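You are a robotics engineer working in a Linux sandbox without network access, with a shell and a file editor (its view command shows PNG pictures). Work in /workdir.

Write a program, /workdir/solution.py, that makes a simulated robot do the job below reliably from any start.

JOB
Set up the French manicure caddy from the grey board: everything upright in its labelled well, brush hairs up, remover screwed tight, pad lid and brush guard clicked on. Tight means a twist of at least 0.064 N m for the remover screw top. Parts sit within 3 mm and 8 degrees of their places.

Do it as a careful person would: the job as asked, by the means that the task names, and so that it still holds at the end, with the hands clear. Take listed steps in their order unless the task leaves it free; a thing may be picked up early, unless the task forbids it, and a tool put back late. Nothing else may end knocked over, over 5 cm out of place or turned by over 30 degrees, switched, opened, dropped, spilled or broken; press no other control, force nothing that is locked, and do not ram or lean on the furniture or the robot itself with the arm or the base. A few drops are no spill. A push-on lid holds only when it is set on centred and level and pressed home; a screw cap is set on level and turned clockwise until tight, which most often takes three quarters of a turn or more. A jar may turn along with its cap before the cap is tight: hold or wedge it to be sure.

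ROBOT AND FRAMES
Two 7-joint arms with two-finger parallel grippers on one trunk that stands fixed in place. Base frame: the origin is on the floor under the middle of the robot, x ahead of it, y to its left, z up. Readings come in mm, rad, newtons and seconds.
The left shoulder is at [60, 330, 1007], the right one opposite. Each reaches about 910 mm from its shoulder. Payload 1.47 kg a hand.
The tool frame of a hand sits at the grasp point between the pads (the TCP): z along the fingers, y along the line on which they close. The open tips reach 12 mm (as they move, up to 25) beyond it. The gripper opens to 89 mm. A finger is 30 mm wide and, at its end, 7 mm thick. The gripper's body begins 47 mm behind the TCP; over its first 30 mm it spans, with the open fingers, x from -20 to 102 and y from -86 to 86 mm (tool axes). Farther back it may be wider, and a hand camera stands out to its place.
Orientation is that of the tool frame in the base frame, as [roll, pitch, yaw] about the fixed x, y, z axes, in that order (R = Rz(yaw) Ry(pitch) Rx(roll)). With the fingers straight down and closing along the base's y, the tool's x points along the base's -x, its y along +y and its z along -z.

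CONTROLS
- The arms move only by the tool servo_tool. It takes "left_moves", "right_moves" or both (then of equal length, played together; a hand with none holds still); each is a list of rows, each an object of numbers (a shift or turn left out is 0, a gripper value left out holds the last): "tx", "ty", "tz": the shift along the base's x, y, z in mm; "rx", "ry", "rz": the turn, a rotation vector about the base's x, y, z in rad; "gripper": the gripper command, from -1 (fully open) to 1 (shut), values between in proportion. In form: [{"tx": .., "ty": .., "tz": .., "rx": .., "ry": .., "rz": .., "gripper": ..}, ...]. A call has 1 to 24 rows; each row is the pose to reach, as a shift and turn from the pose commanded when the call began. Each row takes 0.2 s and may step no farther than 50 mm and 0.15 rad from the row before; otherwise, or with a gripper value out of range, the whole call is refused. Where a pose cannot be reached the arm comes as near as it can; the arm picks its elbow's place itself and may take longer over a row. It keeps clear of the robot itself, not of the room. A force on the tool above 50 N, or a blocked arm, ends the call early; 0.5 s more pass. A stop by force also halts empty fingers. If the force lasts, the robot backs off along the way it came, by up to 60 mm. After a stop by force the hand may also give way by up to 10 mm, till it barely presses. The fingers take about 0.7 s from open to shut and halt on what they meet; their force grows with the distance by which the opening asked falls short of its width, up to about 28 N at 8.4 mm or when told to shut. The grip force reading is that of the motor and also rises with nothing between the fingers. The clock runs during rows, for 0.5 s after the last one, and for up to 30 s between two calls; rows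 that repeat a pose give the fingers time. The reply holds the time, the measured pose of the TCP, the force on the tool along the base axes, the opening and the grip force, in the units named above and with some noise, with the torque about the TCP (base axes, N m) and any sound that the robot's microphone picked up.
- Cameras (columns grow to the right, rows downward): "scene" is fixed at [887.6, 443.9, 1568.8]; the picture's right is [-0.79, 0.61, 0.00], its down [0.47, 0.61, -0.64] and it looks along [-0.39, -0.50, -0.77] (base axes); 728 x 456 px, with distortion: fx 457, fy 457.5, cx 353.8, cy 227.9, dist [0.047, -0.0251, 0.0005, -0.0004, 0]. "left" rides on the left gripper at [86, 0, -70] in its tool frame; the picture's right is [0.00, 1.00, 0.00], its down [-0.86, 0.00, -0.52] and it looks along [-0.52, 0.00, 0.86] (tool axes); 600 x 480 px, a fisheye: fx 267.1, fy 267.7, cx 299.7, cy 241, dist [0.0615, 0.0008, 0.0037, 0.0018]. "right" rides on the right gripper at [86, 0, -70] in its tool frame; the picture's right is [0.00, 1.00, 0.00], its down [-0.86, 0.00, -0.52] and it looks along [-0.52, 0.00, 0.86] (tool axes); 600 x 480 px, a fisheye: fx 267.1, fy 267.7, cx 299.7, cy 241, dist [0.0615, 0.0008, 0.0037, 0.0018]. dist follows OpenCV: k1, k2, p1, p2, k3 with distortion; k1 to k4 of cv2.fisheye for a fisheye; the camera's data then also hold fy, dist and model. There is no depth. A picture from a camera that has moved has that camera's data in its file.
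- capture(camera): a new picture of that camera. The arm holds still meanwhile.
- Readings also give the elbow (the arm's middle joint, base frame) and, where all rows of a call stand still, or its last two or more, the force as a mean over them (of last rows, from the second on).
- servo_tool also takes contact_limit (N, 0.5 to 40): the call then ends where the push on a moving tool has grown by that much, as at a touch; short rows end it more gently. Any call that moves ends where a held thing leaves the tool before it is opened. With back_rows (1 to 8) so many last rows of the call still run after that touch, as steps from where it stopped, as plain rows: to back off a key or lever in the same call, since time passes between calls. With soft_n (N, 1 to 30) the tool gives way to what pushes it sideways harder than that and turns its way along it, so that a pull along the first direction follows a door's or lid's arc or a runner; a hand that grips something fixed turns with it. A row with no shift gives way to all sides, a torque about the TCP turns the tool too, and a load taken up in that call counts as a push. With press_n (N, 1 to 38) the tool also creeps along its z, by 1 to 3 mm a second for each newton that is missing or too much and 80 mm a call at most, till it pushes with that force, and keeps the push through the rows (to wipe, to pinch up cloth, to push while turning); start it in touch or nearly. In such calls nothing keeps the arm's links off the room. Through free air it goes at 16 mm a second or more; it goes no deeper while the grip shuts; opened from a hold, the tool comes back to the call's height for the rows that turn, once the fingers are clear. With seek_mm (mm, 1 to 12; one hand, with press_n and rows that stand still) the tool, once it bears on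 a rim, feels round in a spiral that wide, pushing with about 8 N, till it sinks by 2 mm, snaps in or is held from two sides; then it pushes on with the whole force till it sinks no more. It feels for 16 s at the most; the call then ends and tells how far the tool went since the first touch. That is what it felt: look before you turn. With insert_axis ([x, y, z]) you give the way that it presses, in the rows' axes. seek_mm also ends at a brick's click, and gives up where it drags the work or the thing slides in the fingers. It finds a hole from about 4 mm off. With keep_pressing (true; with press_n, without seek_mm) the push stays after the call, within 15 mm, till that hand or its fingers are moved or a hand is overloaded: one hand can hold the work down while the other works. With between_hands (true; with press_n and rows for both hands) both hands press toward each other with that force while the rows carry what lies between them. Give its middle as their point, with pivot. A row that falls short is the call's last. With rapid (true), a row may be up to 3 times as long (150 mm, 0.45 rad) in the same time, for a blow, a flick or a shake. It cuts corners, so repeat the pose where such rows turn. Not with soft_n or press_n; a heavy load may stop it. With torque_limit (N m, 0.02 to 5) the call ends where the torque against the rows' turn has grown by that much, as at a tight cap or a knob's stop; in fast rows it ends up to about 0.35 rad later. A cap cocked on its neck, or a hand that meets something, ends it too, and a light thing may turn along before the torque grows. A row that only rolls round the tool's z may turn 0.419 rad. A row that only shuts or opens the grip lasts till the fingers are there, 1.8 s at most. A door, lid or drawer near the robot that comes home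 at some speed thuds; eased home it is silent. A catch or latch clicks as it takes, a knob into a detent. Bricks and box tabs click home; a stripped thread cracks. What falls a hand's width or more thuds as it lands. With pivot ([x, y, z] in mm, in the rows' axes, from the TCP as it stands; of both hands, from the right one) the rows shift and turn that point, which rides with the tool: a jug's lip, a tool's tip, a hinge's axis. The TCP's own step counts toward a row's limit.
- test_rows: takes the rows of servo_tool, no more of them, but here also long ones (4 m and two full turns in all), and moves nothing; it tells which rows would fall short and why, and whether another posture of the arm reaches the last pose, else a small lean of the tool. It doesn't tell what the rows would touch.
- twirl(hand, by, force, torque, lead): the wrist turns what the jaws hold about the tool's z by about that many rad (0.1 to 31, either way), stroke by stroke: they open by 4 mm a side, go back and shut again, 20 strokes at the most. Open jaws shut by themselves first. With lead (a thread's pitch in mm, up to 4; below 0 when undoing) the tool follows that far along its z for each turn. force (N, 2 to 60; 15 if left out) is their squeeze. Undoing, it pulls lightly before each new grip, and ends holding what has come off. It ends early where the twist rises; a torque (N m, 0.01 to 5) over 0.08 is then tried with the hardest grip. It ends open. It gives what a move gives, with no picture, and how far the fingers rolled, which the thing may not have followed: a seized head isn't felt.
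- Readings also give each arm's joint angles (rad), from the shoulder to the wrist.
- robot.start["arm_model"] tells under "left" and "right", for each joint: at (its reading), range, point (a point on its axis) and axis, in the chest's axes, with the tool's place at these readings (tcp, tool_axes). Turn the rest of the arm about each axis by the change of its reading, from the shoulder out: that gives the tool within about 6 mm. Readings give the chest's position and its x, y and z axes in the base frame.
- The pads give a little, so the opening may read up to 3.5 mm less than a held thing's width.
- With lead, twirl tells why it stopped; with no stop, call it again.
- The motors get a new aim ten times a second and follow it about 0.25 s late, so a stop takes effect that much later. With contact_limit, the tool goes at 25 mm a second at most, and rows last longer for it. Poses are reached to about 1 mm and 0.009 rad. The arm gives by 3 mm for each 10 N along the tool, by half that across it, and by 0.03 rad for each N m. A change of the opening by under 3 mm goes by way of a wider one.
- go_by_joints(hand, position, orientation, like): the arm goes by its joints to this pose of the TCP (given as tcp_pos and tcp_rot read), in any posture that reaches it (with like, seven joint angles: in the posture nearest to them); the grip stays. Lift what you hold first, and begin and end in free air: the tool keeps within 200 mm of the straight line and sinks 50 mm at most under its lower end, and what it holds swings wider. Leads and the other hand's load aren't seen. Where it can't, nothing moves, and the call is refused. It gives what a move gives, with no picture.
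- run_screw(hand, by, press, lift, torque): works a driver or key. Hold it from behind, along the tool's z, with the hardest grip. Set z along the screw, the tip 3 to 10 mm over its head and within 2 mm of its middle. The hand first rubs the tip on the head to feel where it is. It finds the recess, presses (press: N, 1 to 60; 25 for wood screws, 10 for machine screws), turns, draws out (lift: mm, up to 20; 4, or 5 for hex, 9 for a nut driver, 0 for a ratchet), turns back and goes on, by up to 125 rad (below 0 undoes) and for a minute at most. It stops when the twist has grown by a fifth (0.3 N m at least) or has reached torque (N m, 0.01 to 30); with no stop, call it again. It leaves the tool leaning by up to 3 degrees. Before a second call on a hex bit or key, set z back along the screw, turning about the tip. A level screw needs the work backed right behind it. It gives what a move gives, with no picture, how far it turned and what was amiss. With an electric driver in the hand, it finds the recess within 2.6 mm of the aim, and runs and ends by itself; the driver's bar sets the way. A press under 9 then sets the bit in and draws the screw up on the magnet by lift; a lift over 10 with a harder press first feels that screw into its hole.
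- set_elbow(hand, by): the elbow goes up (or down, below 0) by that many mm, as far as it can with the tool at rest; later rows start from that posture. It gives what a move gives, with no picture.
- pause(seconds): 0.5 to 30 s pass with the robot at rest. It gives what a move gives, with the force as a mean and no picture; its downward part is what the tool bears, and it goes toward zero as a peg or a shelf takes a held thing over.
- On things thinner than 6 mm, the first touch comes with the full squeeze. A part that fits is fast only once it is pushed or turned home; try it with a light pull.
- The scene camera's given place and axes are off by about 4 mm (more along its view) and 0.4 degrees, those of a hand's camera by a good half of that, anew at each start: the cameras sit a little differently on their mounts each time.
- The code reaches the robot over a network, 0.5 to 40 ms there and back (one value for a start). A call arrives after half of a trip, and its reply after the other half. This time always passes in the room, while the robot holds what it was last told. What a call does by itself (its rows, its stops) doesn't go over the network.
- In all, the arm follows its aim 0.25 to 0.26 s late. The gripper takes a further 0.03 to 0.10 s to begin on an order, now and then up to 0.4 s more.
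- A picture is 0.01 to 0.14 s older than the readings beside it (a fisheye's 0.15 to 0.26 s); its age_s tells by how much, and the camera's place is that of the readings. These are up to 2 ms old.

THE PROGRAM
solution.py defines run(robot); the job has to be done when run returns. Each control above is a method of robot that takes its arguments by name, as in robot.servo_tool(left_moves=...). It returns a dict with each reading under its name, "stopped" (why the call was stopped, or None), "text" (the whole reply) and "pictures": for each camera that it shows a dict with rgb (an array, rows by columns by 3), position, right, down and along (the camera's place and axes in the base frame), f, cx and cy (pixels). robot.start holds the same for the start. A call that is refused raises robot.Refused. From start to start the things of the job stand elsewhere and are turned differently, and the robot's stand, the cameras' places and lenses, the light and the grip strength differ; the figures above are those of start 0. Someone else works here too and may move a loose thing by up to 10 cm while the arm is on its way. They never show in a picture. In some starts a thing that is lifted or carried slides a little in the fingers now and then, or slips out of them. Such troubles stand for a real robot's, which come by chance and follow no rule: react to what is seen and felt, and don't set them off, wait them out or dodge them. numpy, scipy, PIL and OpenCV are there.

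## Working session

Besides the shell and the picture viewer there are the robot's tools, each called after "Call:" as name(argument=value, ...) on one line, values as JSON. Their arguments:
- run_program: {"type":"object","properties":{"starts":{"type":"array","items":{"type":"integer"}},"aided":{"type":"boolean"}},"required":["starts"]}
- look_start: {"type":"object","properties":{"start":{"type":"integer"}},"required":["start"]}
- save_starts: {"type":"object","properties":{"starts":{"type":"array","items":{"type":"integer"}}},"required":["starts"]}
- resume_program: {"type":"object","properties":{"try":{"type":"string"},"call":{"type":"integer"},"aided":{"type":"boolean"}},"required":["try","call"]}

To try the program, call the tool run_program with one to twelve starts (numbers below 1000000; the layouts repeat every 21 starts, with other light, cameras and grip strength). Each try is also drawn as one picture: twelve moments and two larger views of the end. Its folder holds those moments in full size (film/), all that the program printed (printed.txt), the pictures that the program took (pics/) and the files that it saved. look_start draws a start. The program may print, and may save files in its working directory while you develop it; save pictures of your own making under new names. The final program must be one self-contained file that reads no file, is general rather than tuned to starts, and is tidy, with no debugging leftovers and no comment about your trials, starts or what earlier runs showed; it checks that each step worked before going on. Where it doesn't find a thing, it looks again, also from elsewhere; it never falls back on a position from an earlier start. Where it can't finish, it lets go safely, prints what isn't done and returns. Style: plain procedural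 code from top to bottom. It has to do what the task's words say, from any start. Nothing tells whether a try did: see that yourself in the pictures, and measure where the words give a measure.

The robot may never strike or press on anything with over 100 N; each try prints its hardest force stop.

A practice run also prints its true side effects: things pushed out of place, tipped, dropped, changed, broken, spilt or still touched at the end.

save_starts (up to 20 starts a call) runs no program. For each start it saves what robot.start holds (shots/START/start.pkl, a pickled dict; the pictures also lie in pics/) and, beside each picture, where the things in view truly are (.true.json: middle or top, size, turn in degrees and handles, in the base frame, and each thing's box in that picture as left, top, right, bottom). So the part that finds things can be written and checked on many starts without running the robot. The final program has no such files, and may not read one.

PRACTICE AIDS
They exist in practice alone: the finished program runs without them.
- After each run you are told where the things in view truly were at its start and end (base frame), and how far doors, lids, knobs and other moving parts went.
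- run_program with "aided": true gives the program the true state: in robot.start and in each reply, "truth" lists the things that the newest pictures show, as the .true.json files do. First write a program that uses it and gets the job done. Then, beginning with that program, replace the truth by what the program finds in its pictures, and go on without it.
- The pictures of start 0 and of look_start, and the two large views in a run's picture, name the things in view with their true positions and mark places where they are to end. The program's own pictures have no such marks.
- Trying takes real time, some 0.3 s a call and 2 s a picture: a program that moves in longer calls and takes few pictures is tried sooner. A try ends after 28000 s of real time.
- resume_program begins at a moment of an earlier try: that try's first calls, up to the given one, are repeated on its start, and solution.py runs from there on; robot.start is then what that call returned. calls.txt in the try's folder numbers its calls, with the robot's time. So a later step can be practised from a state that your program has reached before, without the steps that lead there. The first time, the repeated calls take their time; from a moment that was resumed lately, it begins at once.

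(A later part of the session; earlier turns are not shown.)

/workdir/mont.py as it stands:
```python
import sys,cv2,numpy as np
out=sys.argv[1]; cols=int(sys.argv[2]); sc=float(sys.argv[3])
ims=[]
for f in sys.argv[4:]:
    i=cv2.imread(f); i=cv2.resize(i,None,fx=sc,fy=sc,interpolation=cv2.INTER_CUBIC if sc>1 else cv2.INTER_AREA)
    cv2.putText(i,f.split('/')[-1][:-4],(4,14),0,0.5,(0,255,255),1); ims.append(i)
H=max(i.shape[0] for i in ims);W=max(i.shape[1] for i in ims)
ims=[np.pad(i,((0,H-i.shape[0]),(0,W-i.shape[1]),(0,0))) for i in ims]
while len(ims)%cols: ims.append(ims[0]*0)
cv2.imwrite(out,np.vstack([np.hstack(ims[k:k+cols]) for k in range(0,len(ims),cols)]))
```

View /workdir/pics/a.png

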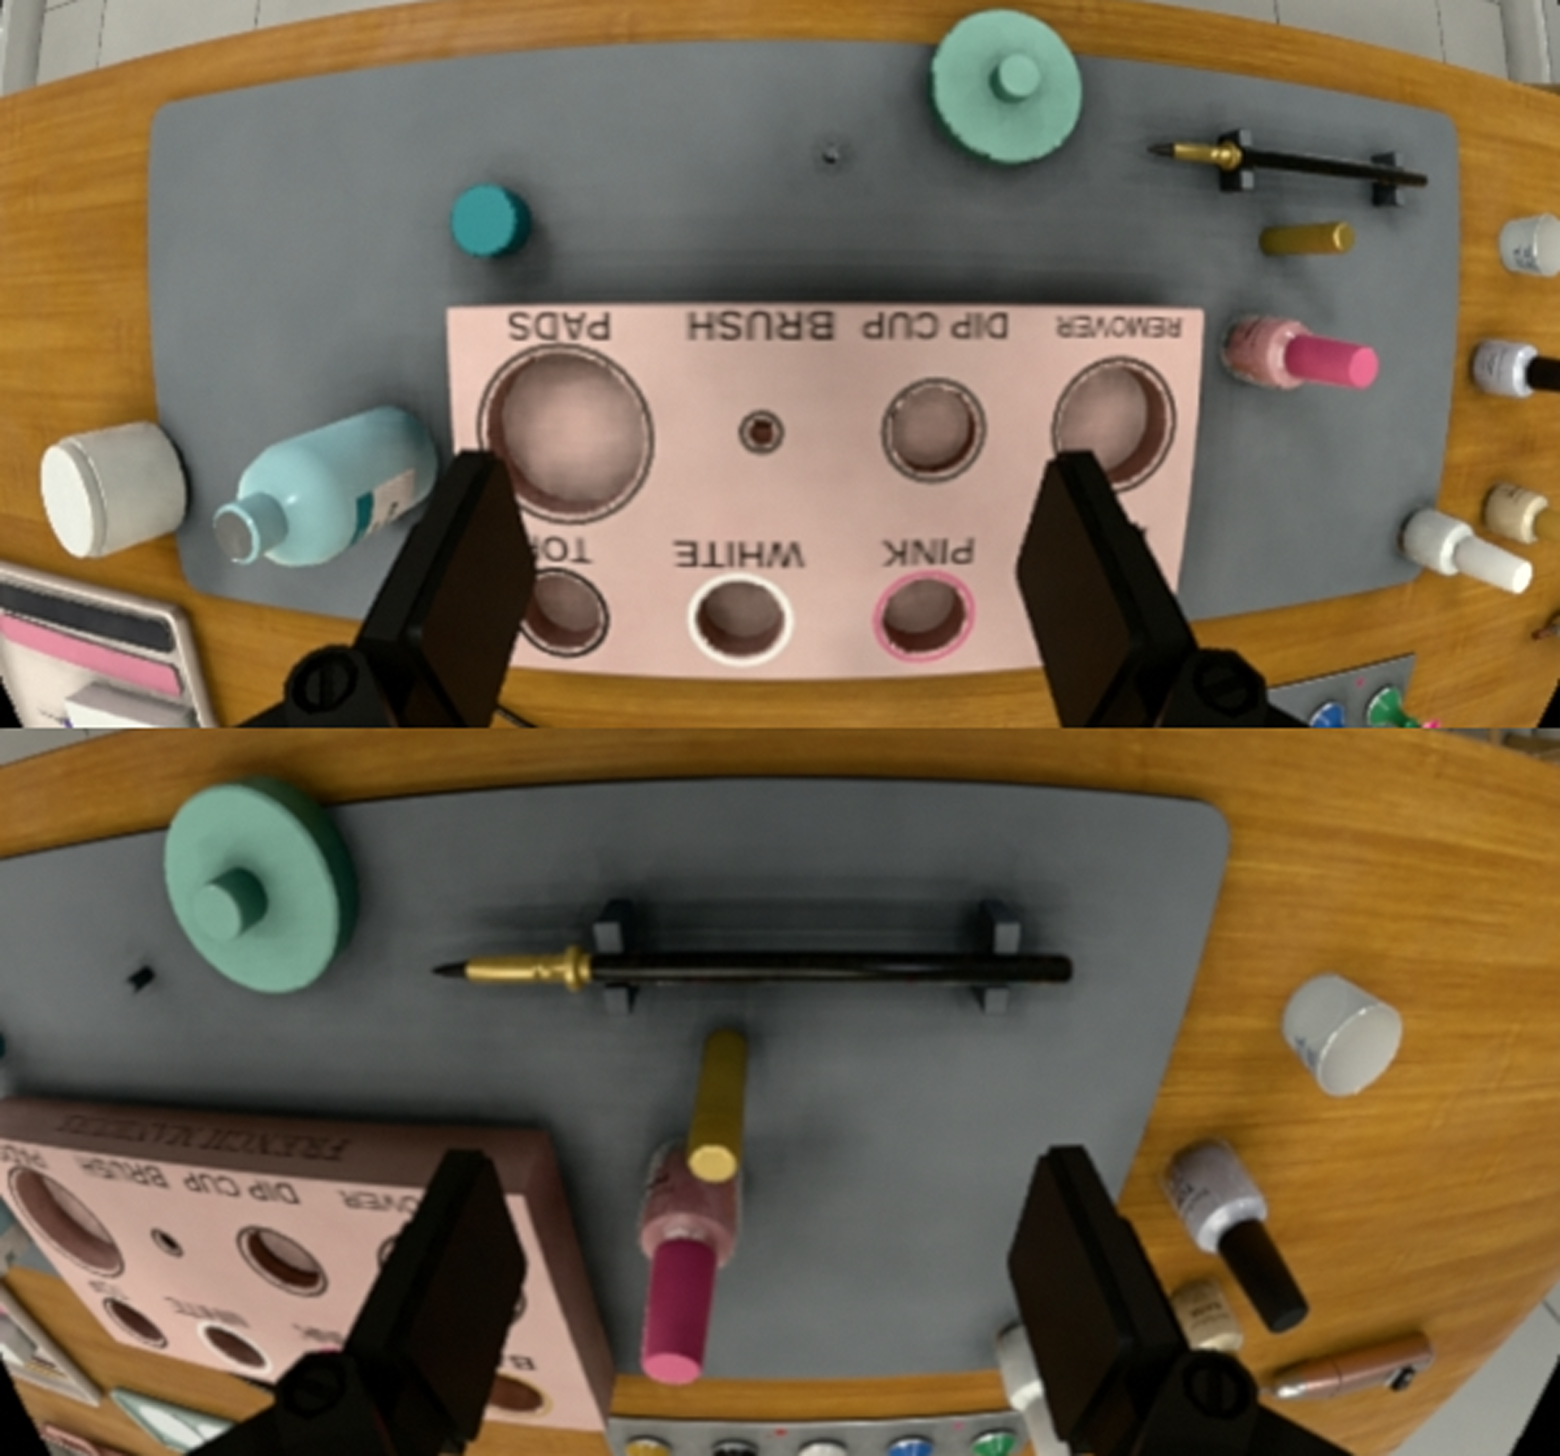

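```bash
mkdir -p /workdir/dev; cd /workdir; cat > dev/lib0.py <<'E'
import numpy as np, pickle, time, cv2
from scipy.spatial.transform import Rotation as Rot
from types import SimpleNamespace as NS
S=NS(robot=None,r={},views=[],n=0)
SH={'left':np.array([60,330,1007.]),'right':np.array([60,-330,1007.])}
R0=np.diag([1.,-1,-1]); CAM=np.array([86,0,-70.])
KEYS=['tx','ty','tz','rx','ry','rz']
def rv(v): return Rot.from_rotvec(v).as_matrix()
def orient(yaw,lean=(0,0)):
    """lean: horizontal direction in which the fingers point, length = angle"""
    return rv([lean[1],-lean[0],0])@rv([0,0,yaw])@R0
def split(R):
    z=R[:,2]; h=np.hypot(z[0],z[1]); lean=z[:2]/max(h,1e-9)*np.arctan2(h,-z[2])
    M=rv([lean[1],-lean[0],0]).T@R
    return np.arctan2(M[1,0],M[0,0]),lean
def az(hand,p): return np.arctan2(p[1]-SH[hand][1],p[0]-SH[hand][0])
def wrap(a): return (a+np.pi)%(2*np.pi)-np.pi
def pose(hand): return np.array(S.r[hand+'_tcp_pos']),Rot.from_euler('xyz',S.r[hand+'_tcp_rot']).as_matrix()
def init(robot): S.robot=robot; S.r=dict(robot.start); S.t0=time.time()
def call(name,**k):
    r=getattr(S.robot,name)(**k); S.r.update(r); S.n+=1; return r
def show(hand,tag=''):
    r=S.r
    extra=[l for l in r['text'].split('\n') if not l.startswith(('left_','right_','chest','time_s','left joints','right joints'))]
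    print(f"#{S.n} t{r['time_s']:.1f} {tag} {hand} p{r[hand+'_tcp_pos']} F{r[hand+'_force']} M{r[hand+'_moment']} w{r[hand+'_grip_width']} g{r[hand+'_finger_force']}",r['stopped'] or '',' | '.join(extra))
def rows_to(hand,p,R,step=45,rstep=0.13):
    p0,Ra=pose(hand); y0,l0=split(Ra); y1,l1=split(R); p=np.array(p,float)
    g=az(hand,p0)+(1 if hand=='left' else -1)*S.r[hand+'_joint angles'][6]
    y0=g+wrap(y0-g); a=az(hand,p); y1=a+wrap(y1-a)
    n=int(max(np.ceil(np.linalg.norm(p-p0)/step),np.ceil((abs(y1-y0)+np.linalg.norm(l1-l0))/rstep),1))
    return [(p0+(p-p0)*t,orient(y0+(y1-y0)*t,l0+(l1-l0)*t)) for t in np.arange(1,n+1)/n]
def play(hand,path,grip=None,**k):
    base=pose(hand)
    for i in range(0,len(path),20):
        rows=[dict(zip(KEYS,map(float,np.r_[p-base[0],Rot.from_matrix(R@base[1].T).as_rotvec()]))) for p,R in path[i:i+20]]
        if grip is not None:
            for r in rows: r['gripper']=float(grip)
        r=call('servo_tool',**{hand+'_moves':rows},**k)
        base=path[min(i+19,len(path)-1)]
        if r['stopped']: break
    return r
def move(hand,p,R=None,width=None,step=45,hold=0,**k):
    R=pose(hand)[1] if R is None else R
    path=rows_to(hand,p,R,step); path+=[path[-1]]*hold
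    r=play(hand,path,None if width is None else 1-2*width/89,**k)
    q,Q=pose(hand)
    show(hand,'move err%s %.3f'%(np.round(q-p,1),Rot.from_matrix(Q@R.T).magnitude()))
    return r
def grip(hand,width):
    r=call('servo_tool',**{hand+'_moves':[{'gripper':float(np.clip(1-2*width/89,-1,1))}]}); show(hand,'grip'); return r
def snap(cam,tag=''):
    r=call('capture',camera=cam); v=dict(r['pictures'][cam]); v['cam']=cam; v['tag']=tag; v['truth']=r.get('truth')
    v['tcp']={h:pose(h) for h in SH}; v['width']={h:S.r[h+'_grip_width'] for h in SH}
    S.views.append(v); return v
def look(hand,c,yaw,tilt=0.545,tag=''):
    R=orient(yaw,tilt*np.array([np.cos(yaw),np.sin(yaw)]))
    move(hand,np.array(c)-R@CAM,R,hold=2); return snap(hand,tag)
def save(): pickle.dump(S.views,open('views.pkl','wb')); print('real',time.time()-S.t0)
def truth(name):
    for t in S.r['truth']:
        if t['name']==name: return t
    for t in S.robot.start['truth']:
        if t['name']==name: return t
E
cat > solution.py <<'E'
import sys; sys.path.insert(0,'/workdir/dev')
from lib0 import *
def run(robot):
    init(robot)
    move('left',[380,450,1020],orient(0.3)); move('right',[380,-450,1020],orient(-0.3))
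    print(S.r['text'])
    snap('scene')
    c=np.array([647,-100,796.])
    for hand in ['right','left']:
        a=az(hand,c)
        for dy,t,h in [(0,0.545,210),(-1.2,0.3,190),(1.2,0.3,190),(0,0.8,170),(0.4,0.545,300),(-0.4,0.15,190)]:
            yaw=a+dy
            R=orient(yaw,t*np.array([np.cos(yaw),np.sin(yaw)]))
            R=rv(np.array([np.sin(a),-np.cos(a),0])*0.25*(dy!=0))@R
            al=R@np.array([-0.52,0,0.855])
            cam=c-al*h/abs(al[2])
            p=cam-R@CAM
            if p[2]<900: p[2]=900
            move(hand,p,R,hold=2); snap(hand,'cal')
        if hand=='right':
            look(hand,[620,-330,1010],0.,tag='obj')
            look(hand,[540,-300,1010],0.,tag='obj')
            move(hand,[480,-330,900],orient(0,(0.8,0)),hold=2);snap(hand,'obj')
            move(hand,[530,-330,830],orient(0,(0.9,0)),hold=2);snap(hand,'obj')
            move(hand,[530,-330,900],orient(0,(0.5,0)))
            move('right',[380,-450,1020],orient(-0.3))
    hand='left'
    look(hand,[600,200,1010],0.,tag='obj')
    look(hand,[520,100,980],0.,tag='obj')
    move(hand,[520,330,950],orient(0))
    print(S.r['text'])
    for k in range(4):
        move(hand,[520,330,900],orient(0),hold=2)
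    for w in [60,45,30,15,8,0]:
        grip(hand,w); snap(hand,'grip')
    r=call('test_rows',left_moves=[{'tx':300},{'tx':100,'rz':2.}]); print(r)
    r=call('pause',seconds=2); print(r['text'])
    save()
E
```

```text
(no output)
```

Call:
run_program(starts=[0])

```text
start 0: the program ran to its end; ended at 87 s after 64 calls; force stops 0; side effects: none; picture: runs/005_start0/film.png
truly, at the start (base frame, mm): new white polish middle [690.0, 203.0, 800.0], turned -123.0 degrees; new top coat middle [606.0, 250.0, 794.0], turned -9.0 degrees; new base coat middle [686.0, 280.0, 794.0], turned -71.0 degrees; new pink polish middle [596.0, 78.0, 800.0], turned -43.0 degrees; new remover middle [641.0, -278.0, 815.0], turned 103.0 degrees; dip cup middle [543.0, 275.0, 773.0], turned 31.0 degrees; pad tub middle [660.0, -432.0, 790.0], turned -23.0 degrees; filbert brush middle [519.0, 95.0, 781.0], turned 2.0 degrees; remover screw top middle [548.0, -226.0, 775.0], turned -17.0 degrees; pad tub lid middle [498.0, -35.0, 778.0], turned -176.0 degrees; brush guard middle [551.0, 89.0, 789.0], turned 72.0 degrees; grey work board middle [600.0, -100.0, 771.0], turned -90.0 degrees; caddy block middle [647.0, -100.0, 781.0], turned -90.0 degrees
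truly, at the end (base frame, mm): new white polish middle [690.0, 203.0, 800.0], turned -123.0 degrees; new top coat middle [606.0, 250.0, 794.0], turned -9.0 degrees; new base coat middle [686.0, 280.0, 794.0], turned -71.0 degrees; new pink polish middle [596.0, 78.0, 800.0], turned -43.0 degrees; new remover middle [641.0, -278.0, 815.0], turned 103.0 degrees; dip cup middle [543.0, 275.0, 773.0], turned 31.0 degrees; pad tub middle [660.0, -432.0, 790.0], turned -23.0 degrees; filbert brush middle [519.0, 95.0, 781.0], turned 2.0 degrees; remover screw top middle [548.0, -226.0, 775.0], turned -17.0 degrees; pad tub lid middle [498.0, -35.0, 778.0], turned -176.0 degrees; brush guard middle [551.0, 89.0, 789.0], turned 72.0 degrees; practice nail with the green peg middle [795.0, 213.0, 784.0], turned -97.0 degrees; practice nail with the blue peg middle [795.0, 169.0, 784.0], turned -93.0 degrees; practice nail with the white peg middle [795.0, 125.0, 784.0], turned -90.0 degrees; steel nail plate middle [795.0, 125.0, 762.0], turned -90.0 degrees; practice nail with the black peg middle [795.0, 81.0, 784.0], turned -85.0 degrees
truly, parts that move: clean-up brush bristles turns from -65 (shut) to 65 (open) degrees: 0 at the start, 0 to 0 on the way, 0 at the end; right table drawer slides from 0 (shut) to 300 (open) mm: 0 at the start, 0 to 0 on the way, 0 at the end; sanding bit turns from 0 (shut) to 360 (open) degrees: -0 at the start, -0 to -0 on the way, -0 at the end; electric nail file switch turns from -12 (shut) to 12 (open) degrees: -12 at the start, -12 to -12 on the way, -12 at the end
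t_finger_force: 0.0
right_joint angles: [0.019, -0.497, -0.311, 2.337, -0.152, 1.279, 0.084]
right_elbow: [-36.7, -348.7, 1286.6]
left joints allow a turn about the tool's z of: [2.967, -2.967]
chest position: [0.1, -0.1, 1006.8]
chest axes: [[1.0, 0.0001, -0.0001], [-0.0001, 1.0, 0.0001], [0.0001, -0.0001, 1.0]]
#47 t75.2 move err[ 0.5  0.6 -0.1] 0.007 left p[520.5, 330.6, 899.9] F[1.1, -0.6, 0.2] M[0.01, 0.01, -0.04] w88.8 g0.0  
#48 t76.4 move err[-0.1 -0.2  0. ] 0.003 left p[519.9, 329.8, 900.0] F[-0.4, 0.9, 1.3] M[0.0, 0.01, -0.02] w88.8 g0.0  
#49 t77.5 move err[-0.1 -0.2 -0.1] 0.002 left p[519.9, 329.8, 899.9] F[-0.1, 0.1, -0.1] M[0.0, 0.02, 0.0] w88.8 g0.1  
#50 t78.6 move err[-0.1 -0.2 -0.1] 0.002 left p[519.9, 329.8, 899.9] F[-0.8, 0.2, -0.9] M[0.02, 0.04, 0.02] w88.8 g0.0  
#51 t79.7 grip left p[519.9, 329.8, 899.9] F[-0.3, 0.5, 0.5] M[0.0, 0.0, 0.01] w60.1 g0.0  
#53 t80.7 grip left p[519.9, 329.8, 899.9] F[0.3, -0.5, -0.2] M[0.0, 0.01, -0.01] w44.9 g0.1  
#55 t81.6 grip left p[519.9, 329.8, 899.9] F[0.2, 0.0, -1.1] M[0.01, 0.03, 0.03] w30.1 g0.0  
#57 t82.6 grip left p[519.9, 329.8, 899.9] F[0.1, 0.5, -0.1] M[0.02, -0.03, -0.01] w14.5 g0.0  
#59 t83.5 grip left p[519.9, 329.8, 899.9] F[0.8, 0.2, 0.1] M[0.0, 0.05, -0.02] w8.3 g0.0  
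#61 t84.5 grip left p[519.9, 329.8, 899.9] F[0.7, -0.8, 0.7] M[-0.01, 0.01, -0.01] w0.0 g21.9  
{'stopped': None, 'text': 'left hand would fall short: row 1, 2 (row 1: the arm is stretched; short by 51.0 mm and 0.0 rad; another posture of the arm reaches the last pose)', 'left hand would fall short': 'row 1, 2 (row 1: the arm is stretched; short by 51.0 mm and 0.0 rad; another posture of the arm reaches the last pose)', 'pictures': {}}
time_s: 87.1
left_tcp_pos: [519.9, 329.8, 899.9]
left_tcp_rot: [-3.142, 0.0, -0.002]
left_force: [0.0, 0.6, -0.9]
left_mean force: [-0.13, 0.08, -0.06]
left_moment: [0.01, 0.0, 0.03]
left_grip_width: 0.0
left_finger_force: 22.0
left_joint angles: [0.749, 0.066, -0.757, 2.187, 0.059, 0.908, -0.047]
left_elbow: [128.9, 318.9, 1298.1]
right_tcp_pos: [380.3, -449.5, 1019.0]
right_tcp_rot: [-3.14, -0.007, -0.297]
right_force: [0.4, -0.9, -0.4]
right_mean force: [-0.24, 0.1, 0.05]
right_moment: [-0.01, 0.01, 0.01]
right_grip_width: 89.0
right_finger_force: 0.1
right_joint angles: [0.019, -0.497, -0.311, 2.337, -0.152, 1.279, 0.084]
right_elbow: [-36.7, -348.7, 1286.6]
chest position: [0.0, -0.0, 1006.8]
chest axes: [[1.0, 0.0, 0.0], [0.0, 1.0, 0.0], [0.0, 0.0, 1.0]]
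real 135.11664628982544
```

```bash
cd /workdir; grep '^#' runs/005_start0/printed.txt | cut -c1-110 | head -30; python3 mont.py pics/a.png 4 0.8 $(ls runs/005_start0/pics/*.png | grep -v 000_| head -20 | tail -19)
```

```text
#2 t6.5 move err[ 0.3  0.5 -0.5] 0.007 left p[380.3, 450.5, 1019.5] F[-0.2, -0.6, 0.8] M[0.02, 0.04, 0.02] w88
#4 t13.0 move err[-0.2  0.4 -0.2] 0.006 right p[379.8, -449.6, 1019.8] F[0.8, -0.6, 0.0] M[-0.06, -0.03, 0.03]
#6 t15.9 move err[-1.1 -0.5  0.7] 0.002 right p[611.5, -114.0, 902.3] F[-0.1, -0.3, 0.1] M[0.0, 0.01, 0.0] w89
#8 t19.5 move err[ 1.5  0.4 -0.3] 0.009 right p[616.8, -98.8, 899.7] F[1.1, 0.1, 0.2] M[0.03, 0.0, 0.01] w89.0
#11 t25.8 move err[-0.5 -0.9  0.2] 0.006 right p[623.8, -123.1, 900.2] F[-0.5, 0.2, -0.6] M[0.04, -0.01, 0.02]
#13 t29.6 move err[-0.3  0.7 -0.5] 0.005 right p[596.6, -118.9, 899.5] F[0.4, 0.1, 0.0] M[0.01, -0.02, -0.02] 
#15 t31.8 move err[-0.1 -0.3 -0.5] 0.003 right p[574.3, -144.1, 985.8] F[-0.4, 0.3, -0.2] M[0.0, 0.0, 0.01] w8
#17 t34.8 move err[ 0.3  0.8 -0.1] 0.004 right p[625.2, -107.9, 899.9] F[0.2, 0.1, -0.2] M[-0.03, -0.01, 0.03]
#19 t36.9 move err[ 0.4 -1.3  0.3] 0.003 right p[583.1, -331.3, 905.9] F[0.1, 0.2, -0.1] M[0.0, -0.04, -0.02] 
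#21 t38.3 move err[-0.8  1.1 -0.7] 0.005 right p[501.9, -298.9, 904.9] F[-0.2, 0.7, -0.5] M[0.03, 0.0, 0.03] w
#23 t39.8 move err[-0.2  0.2 -0.1] 0.005 right p[479.8, -329.8, 899.9] F[-1.0, -0.1, 0.0] M[-0.03, 0.0, 0.02] 
#25 t41.2 move err[ 0.7 -0.9  0.9] 0.007 right p[530.7, -330.9, 830.9] F[1.0, 0.2, 0.3] M[-0.03, 0.0, 0.0] w89
#27 t43.0 move err[-0.1  0.4  0.9] 0.005 right p[529.9, -329.6, 900.9] F[-0.2, 0.0, 0.6] M[0.02, 0.02, 0.01] w
#28 t44.9 move err[ 0.1  0.5 -1.4] 0.010 right p[380.1, -449.5, 1018.6] F[-0.3, 0.1, -0.6] M[0.01, -0.02, 0.0]
#29 t48.6 move err[ 0.3 -0.5 -0.6] 0.008 left p[617.5, -78.7, 901.0] F[-0.7, 0.3, 0.1] M[-0.04, -0.04, -0.02] 
#31 t52.2 move err[-0.   0.9  0.5] 0.003 left p[630.7, -71.8, 900.5] F[0.0, -0.3, -0.4] M[0.06, 0.04, -0.02] w
#34 t58.6 move err[-0.8 -0.4 -0.6] 0.004 left p[615.3, -93.1, 899.4] F[0.3, -0.1, -0.3] M[-0.03, 0.01, -0.03] 
#36 t62.4 move err[-0.   0.2  0.7] 0.008 left p[603.6, -68.0, 900.7] F[-0.4, 0.2, 0.3] M[-0.01, -0.03, 0.01] w
#38 t64.5 move err[-0.1  0.6  0.2] 0.007 left p[571.0, -61.6, 986.5] F[-1.4, 0.5, 0.3] M[-0.01, 0.02, 0.03] w8
#40 t67.5 move err[ 0.3 -0.5 -0.4] 0.004 left p[628.1, -86.5, 899.6] F[0.5, -1.0, 0.0] M[0.02, -0.02, -0.03] w
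#42 t70.6 move err[-0.3 -0.9  0. ] 0.004 left p[562.4, 199.1, 905.6] F[-0.4, 0.5, 0.2] M[-0.01, -0.05, 0.0] w8
#44 t72.2 move err[ 0.6 -0.3  0.1] 0.006 left p[483.3, 99.7, 875.7] F[-0.4, -1.3, -0.6] M[0.0, 0.01, -0.01] w8
#46 t73.9 move err[-0.3  0.5  0.2] 0.006 left p[519.7, 330.5, 950.2] F[0.4, -0.6, 0.6] M[0.0, -0.01, -0.02] w8
#47 t75.2 move err[ 0.5  0.6 -0.1] 0.007 left p[520.5, 330.6, 899.9] F[1.1, -0.6, 0.2] M[0.01, 0.01, -0.04] w8
#48 t76.4 move err[-0.1 -0.2  0. ] 0.003 left p[519.9, 329.8, 900.0] F[-0.4, 0.9, 1.3] M[0.0, 0.01, -0.02] w88
#49 t77.5 move err[-0.1 -0.2 -0.1] 0.002 left p[519.9, 329.8, 899.9] F[-0.1, 0.1, -0.1] M[0.0, 0.02, 0.0] w88.
#50 t78.6 move err[-0.1 -0.2 -0.1] 0.002 left p[519.9, 329.8, 899.9] F[-0.8, 0.2, -0.9] M[0.02, 0.04, 0.02] w8
#51 t79.7 grip left p[519.9, 329.8, 899.9] F[-0.3, 0.5, 0.5] M[0.0, 0.0, 0.01] w60.1 g0.0  
#53 t80.7 grip left p[519.9, 329.8, 899.9] F[0.3, -0.5, -0.2] M[0.0, 0.01, -0.01] w44.9 g0.1  
#55 t81.6 grip left p[519.9, 329.8, 899.9] F[0.2, 0.0, -1.1] M[0.01, 0.03, 0.03] w30.1 g0.0  
```

View /workdir/pics/a.png

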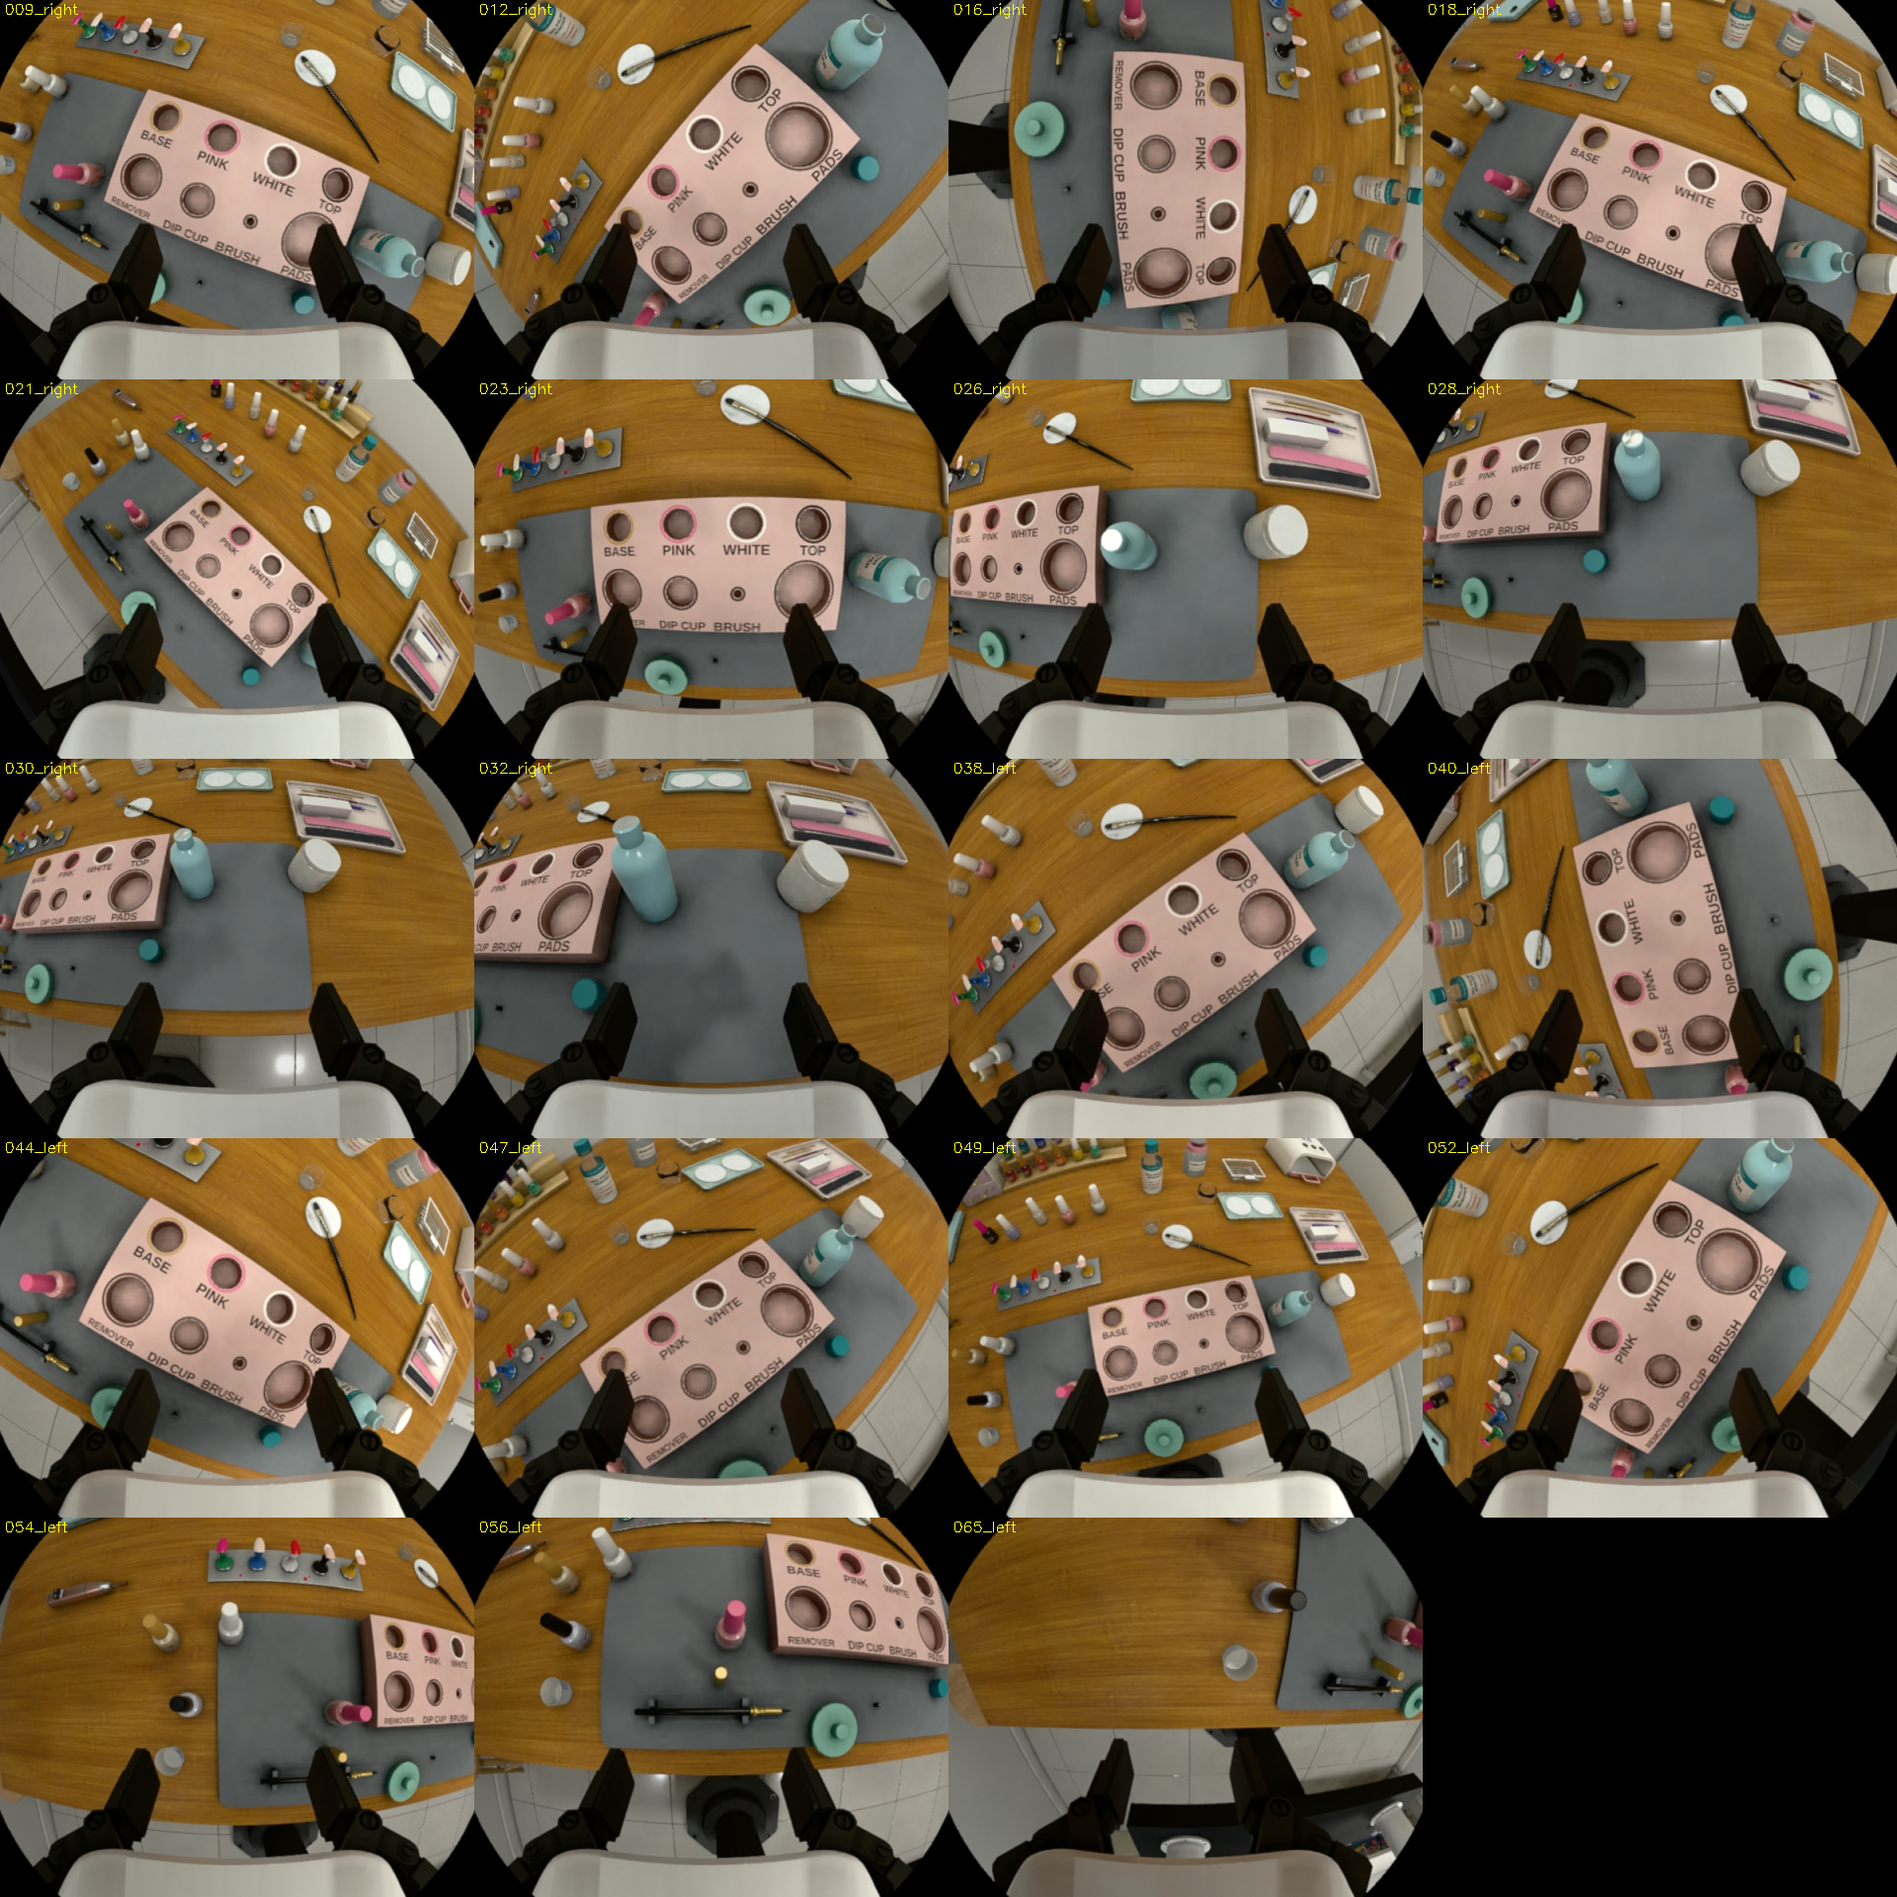

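```bash
cd /workdir; cat > dev/cam0.py <<'E'
import numpy as np,cv2,pickle
def project(v,P):
    A=np.array([v['right'],v['down'],v['along']]); q=(P-v['position'])@A.T
    x,y,z=q[...,0],q[...,1],q[...,2]; k=v['dist']
    if v['model']=='fisheye':
        r=np.hypot(x,y)+1e-9; t=np.arctan2(r,z); t2=t*t
        s=t*(1+t2*(k[0]+t2*(k[1]+t2*(k[2]+t2*k[3]))))/r; a,b=x*s,y*s
    else:
        x,y=x/z,y/z; r2=x*x+y*y; s=1+r2*(k[0]+r2*(k[1]+r2*k[4]))
        a=x*s+2*k[2]*x*y+k[3]*(r2+2*x*x); b=y*s+k[2]*(r2+2*y*y)+2*k[3]*x*y
    return np.stack([v['cx']+v['f']*a,v['cy']+v['fy']*b],-1)
def warp(v,P):
    uv=project(v,P).astype(np.float32); return cv2.remap(v['rgb'],uv[...,0],uv[...,1],cv2.INTER_CUBIC)
E
python3 - <<'E'
import sys; sys.path.insert(0,'/workdir/dev')
from cam0 import *
V=pickle.load(open('/workdir/runs/005_start0/views.pkl','rb'))
for v in V[1:4]+V[11:13]:
    p,R=v['tcp'][v['cam']]
    print(v['cam'],v['tag'],np.round(R.T@(v['position']-p),2),np.round(R.T@v['along'],4),np.round(R.T@v['right'],4),v['age_s'])
k=5
X,Y=np.meshgrid(np.arange(80,-80,-1/k),np.arange(145,-145,-1/k),indexing='ij')
P=np.stack([X+647,Y-100,X*0+796],-1)
im=warp(V[3],P).copy()
for g in range(-140,141,20):
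    cv2.line(im,(int((145-g)*k),0),(int((145-g)*k),15),(0,0,255)); cv2.putText(im,str(g),(int((145-g)*k)-10,28),0,0.4,(0,0,255))
for g in range(-70,71,10):
    cv2.line(im,(0,int((80-g)*k)),(15,int((80-g)*k)),(0,0,255)); cv2.putText(im,str(g),(16,int((80-g)*k)+4),0,0.4,(0,0,255))
cv2.imwrite('/workdir/pics/a.png',im[...,::-1])
E
```

```text
right cal [ 85.87   0.   -71.08] [-0.5169  0.0014  0.856 ] [ 8.0e-04  1.0e+00 -1.2e-03] 0.208
right cal [ 85.81  -0.23 -71.12] [-5.162e-01 -6.000e-04  8.565e-01] [2.e-04 1.e+00 9.e-04] 0.194
right cal [ 85.78  -0.21 -70.8 ] [-0.5182  0.0016  0.8553] [ 9.0e-04  1.0e+00 -1.3e-03] 0.191
left cal [ 85.6   -0.99 -69.97] [-5.162e-01 -4.000e-04  8.565e-01] [1.0000e-04 1.0001e+00 6.0000e-04] 0.186
left cal [ 84.92  -0.26 -70.01] [-0.5158 -0.0012  0.8567] [-1.1e-03  1.0e+00  8.0e-04] 0.173
```

View /workdir/pics/a.png

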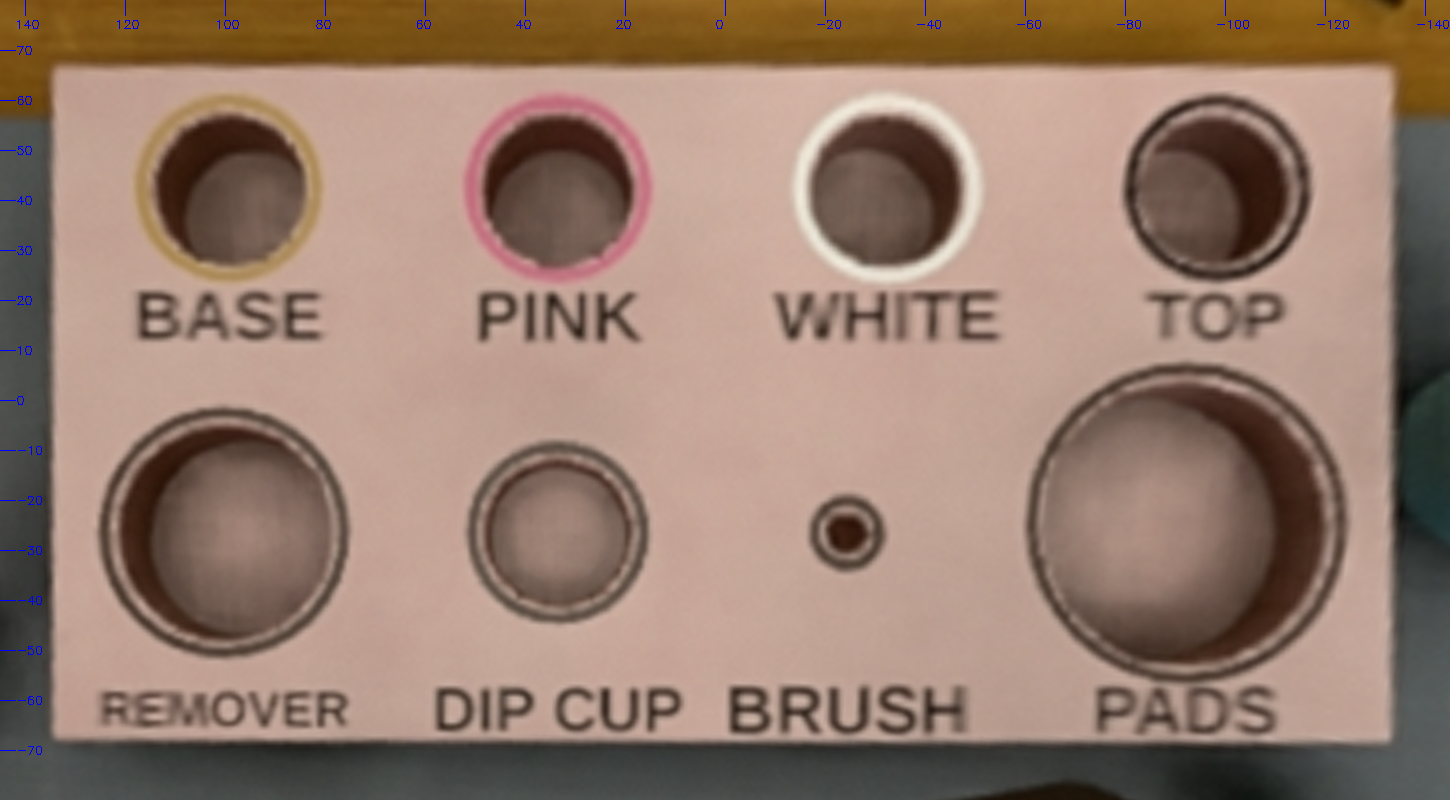

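```bash
cd /workdir; python3 - <<'E'
import sys; sys.path.insert(0,'/workdir/dev')
from cam0 import *
from scipy.spatial.transform import Rotation as Rot
V=pickle.load(open('/workdir/runs/005_start0/views.pkl','rb'))
for v in V[1:]:
    p,R=v['tcp'][v['cam']]
    print(v['cam'],v['tag'],np.round(R.T@(v['position']-p),2),np.round(R.T@v['along'],4),np.round(R.T@v['right'],4),v['age_s'],v['position'])
for s in range(8):
    d=pickle.load(open(f'/workdir/shots/{s}/start.pkl','rb'))
    for h in ['left','right']:
        v=d['pictures'][h];p=np.array(d[h+'_tcp_pos']);R=Rot.from_euler('xyz',d[h+'_tcp_rot']).as_matrix()
        print(s,h,np.round(R.T@(v['position']-p),2),np.round(R.T@v['along'],4),np.round(R.T@v['right'],4),v['f'],v['fy'],v['cx'],v['cy'],v['dist'])
E
```

```text
right cal [ 85.87   0.   -71.08] [-0.5169  0.0014  0.856 ] [ 8.0e-04  1.0e+00 -1.2e-03] 0.208 [ 645.5 -100.5 1007.6]
right cal [ 85.81  -0.23 -71.12] [-5.162e-01 -6.000e-04  8.565e-01] [2.e-04 1.e+00 9.e-04] 0.194 [ 636.5 -151.7  995.8]
right cal [ 85.78  -0.21 -70.8 ] [-0.5182  0.0016  0.8553] [ 9.0e-04  1.0e+00 -1.3e-03] 0.191 [602.  -70.6 995.8]
right cal [ 86.17   0.15 -70.46] [-0.5172  0.001   0.8559] [ 3.e-04  1.e+00 -1.e-03] 0.208 [ 605.3 -115.1 1010.4]
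right cal [ 86.03   0.16 -70.96] [-0.5166  0.0009  0.8562] [ 6.e-04  1.e+00 -7.e-04] 0.203 [ 575.7 -128.4 1096.2]
right cal [ 8.57e+01 -5.00e-02 -7.09e+01] [-0.5158  0.0011  0.8567] [ 3.0e-04  1.0e+00 -1.1e-03] 0.199 [ 678.2 -117.7  997.2]
right obj [ 85.93  -0.09 -70.92] [-5.165e-01  6.000e-04  8.563e-01] [ 1.e-03  1.e+00 -1.e-04] 0.195 [ 619.5 -331.1 1011.2]
right obj [ 85.84  -0.16 -71.04] [-0.5157  0.0011  0.8568] [-3.0e-04  1.0e+00 -1.4e-03] 0.18 [ 538.9 -299.  1010. ]
right obj [ 86.18   0.22 -70.58] [-0.5163  0.001   0.8564] [ 5.e-04  1.e+00 -1.e-03] 0.198 [ 489.1 -330.6 1010.9]
right obj [ 86.15  -0.34 -70.81] [-0.5158  0.0009  0.8567] [ 8.e-04  1.e+00 -6.e-04] 0.192 [ 528.9 -330.3  942.4]
left cal [ 85.6   -0.99 -69.97] [-5.162e-01 -4.000e-04  8.565e-01] [1.0000e-04 1.0001e+00 6.0000e-04] 0.186 [ 647.1  -99.9 1005.4]
left cal [ 84.92  -0.26 -70.01] [-0.5158 -0.0012  0.8567] [-1.1e-03  1.0e+00  8.0e-04] 0.173 [ 596.7 -116.4  995.2]
left cal [ 86.18  -0.25 -69.84] [-0.5174  0.0018  0.8557] [ 3.0e-04  1.0e+00 -1.8e-03] 0.166 [648.3 -45.7 994.1]
left cal [ 85.58  -0.8  -70.02] [-5.169e-01  2.000e-04  8.560e-01] [-3.e-04  1.e+00 -4.e-04] 0.197 [ 611.1  -73.1 1010.9]
left cal [ 85.69  -0.66 -69.85] [-5.154e-01  6.000e-04  8.569e-01] [ 4.000e-04  9.999e-01 -4.000e-04] 0.182 [ 586.   -53.1 1095.7]
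left cal [ 85.59  -0.56 -69.96] [-0.5166 -0.001   0.8562] [-1.0000e-04  1.0001e+00  1.2000e-03] 0.168 [ 648.8 -136.3  996.1]
left obj [ 86.15  -0.23 -69.78] [-5.157e-01 -3.000e-04  8.568e-01] [1.e-04 1.e+00 3.e-04] 0.188 [ 600.   198.9 1009.9]
left obj [ 85.97  -0.41 -69.66] [-0.5161  0.0009  0.8565] [ 2.e-04  1.e+00 -1.e-03] 0.173 [520.8  99.5 979.8]
left grip [ 86.    -0.34 -70.  ] [-5.166e-01  6.000e-04  8.562e-01] [-6.0e-04  1.0e+00 -1.1e-03] 0.17 [605.9 330.  969.9]
left grip [ 86.    -0.34 -70.  ] [-5.166e-01  6.000e-04  8.562e-01] [-6.0e-04  1.0e+00 -1.1e-03] 0.188 [605.9 330.  969.9]
left grip [ 86.    -0.34 -70.  ] [-5.166e-01  6.000e-04  8.562e-01] [-6.0e-04  1.0e+00 -1.1e-03] 0.195 [605.9 330.  969.9]
left grip [ 86.    -0.34 -70.  ] [-5.166e-01  6.000e-04  8.562e-01] [-6.0e-04  1.0e+00 -1.1e-03] 0.19 [605.9 330.  969.9]
left grip [ 86.    -0.34 -70.  ] [-5.166e-01  6.000e-04  8.562e-01] [-6.0e-04  1.0e+00 -1.1e-03] 0.184 [605.9 330.  969.9]
left grip [ 86.    -0.34 -70.  ] [-5.166e-01  6.000e-04  8.562e-01] [-6.0e-04  1.0e+00 -1.1e-03] 0.168 [605.9 330.  969.9]
0 left [ 85.4    0.42 -69.9 ] [-0.5181 -0.0011  0.8553] [-1.1e-03  1.0e+00  6.0e-04] 267.1 267.7 299.7 241.0 [0.0615 0.0008 0.0037 0.0018]
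0 right [ 8.556e+01 -8.000e-02 -7.097e+01] [-5.172e-01 -2.000e-04  8.559e-01] [3.e-04 1.e+00 4.e-04] 267.1 267.7 299.7 241.0 [0.0615 0.0008 0.0037 0.0018]
1 left [ 85.2    0.09 -69.9 ] [-0.5159 -0.0018  0.8566] [-9.0e-04  1.0e+00  1.6e-03] 267.1 267.7 299.7 241.0 [0.0615 0.0008 0.0037 0.0018]
1 right [ 86.1    0.18 -70.4 ] [-0.5161 -0.0017  0.8566] [-8.0e-04  1.0e+00  1.4e-03] 267.1 267.7 299.7 241.0 [0.0615 0.0008 0.0037 0.0018]
2 left [ 85.3    0.41 -70.1 ] [-5.159e-01  6.000e-04  8.566e-01] [-0.0013  1.     -0.0014] 267.1 267.7 299.7 241.0 [0.0615 0.0008 0.0037 0.0018]
2 right [ 85.7    0.11 -70.8 ] [-5.163e-01  5.000e-04  8.564e-01] [-0.0015  1.     -0.0015] 267.1 267.7 299.7 241.0 [0.0615 0.0008 0.0037 0.0018]
3 left [ 85.2   -0.29 -69.9 ] [-5.168e-01  2.000e-04  8.561e-01] [-0.0018  1.     -0.0014] 267.1 267.7 299.7 241.0 [0.0615 0.0008 0.0037 0.0018]
3 right [ 85.8    0.09 -70.6 ] [-5.17e-01 -4.00e-04  8.56e-01] [-1.6e-03  1.0e+00 -4.0e-04] 267.1 267.7 299.7 241.0 [0.0615 0.0008 0.0037 0.0018]
4 left [ 85.1    0.12 -70.  ] [-5.174e-01  3.000e-04  8.557e-01] [ 3.e-04  1.e+00 -1.e-04] 267.1 267.7 299.7 241.0 [0.0615 0.0008 0.0037 0.0018]
4 right [ 85.3    0.29 -70.7 ] [-5.174e-01  1.000e-04  8.558e-01] [-8.e-04  1.e+00 -6.e-04] 267.1 267.7 299.7 241.0 [0.0615 0.0008 0.0037 0.0018]
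5 left [ 8.5e+01  6.0e-02 -7.0e+01] [-0.5171 -0.0014  0.856 ] [4.0e-04 1.0e+00 1.9e-03] 267.1 267.7 299.7 241.0 [0.0615 0.0008 0.0037 0.0018]
5 right [ 85.6    0.19 -70.8 ] [-0.5171 -0.0011  0.8559] [-0.      1.      0.0012] 267.1 267.7 299.7 241.0 [0.0615 0.0008 0.0037 0.0018]
6 left [ 85.7    0.49 -69.9 ] [-0.5174  0.001   0.8557] [-0.      1.     -0.0012] 267.1 267.7 299.7 241.0 [0.0615 0.0008 0.0037 0.0018]
6 right [ 8.56e+01  1.00e-02 -7.08e+01] [-0.5172  0.0012  0.8558] [ 8.e-04  1.e+00 -9.e-04] 267.1 267.7 299.7 241.0 [0.0615 0.0008 0.0037 0.0018]
7 left [ 85.36  -0.68 -70.17] [-5.152e-01 -3.000e-04  8.570e-01] [-3.e-04  1.e+00  2.e-04] 267.1 267.7 299.7 241.0 [0.0615 0.0008 0.0037 0.0018]
7 right [ 85.7   -0.19 -70.9 ] [-5.164e-01  1.000e-04  8.564e-01] [5.e-04 1.e+00 1.e-04] 267.1 267.7 299.7 241.0 [0.0615 0.0008 0.0037 0.0018]
```

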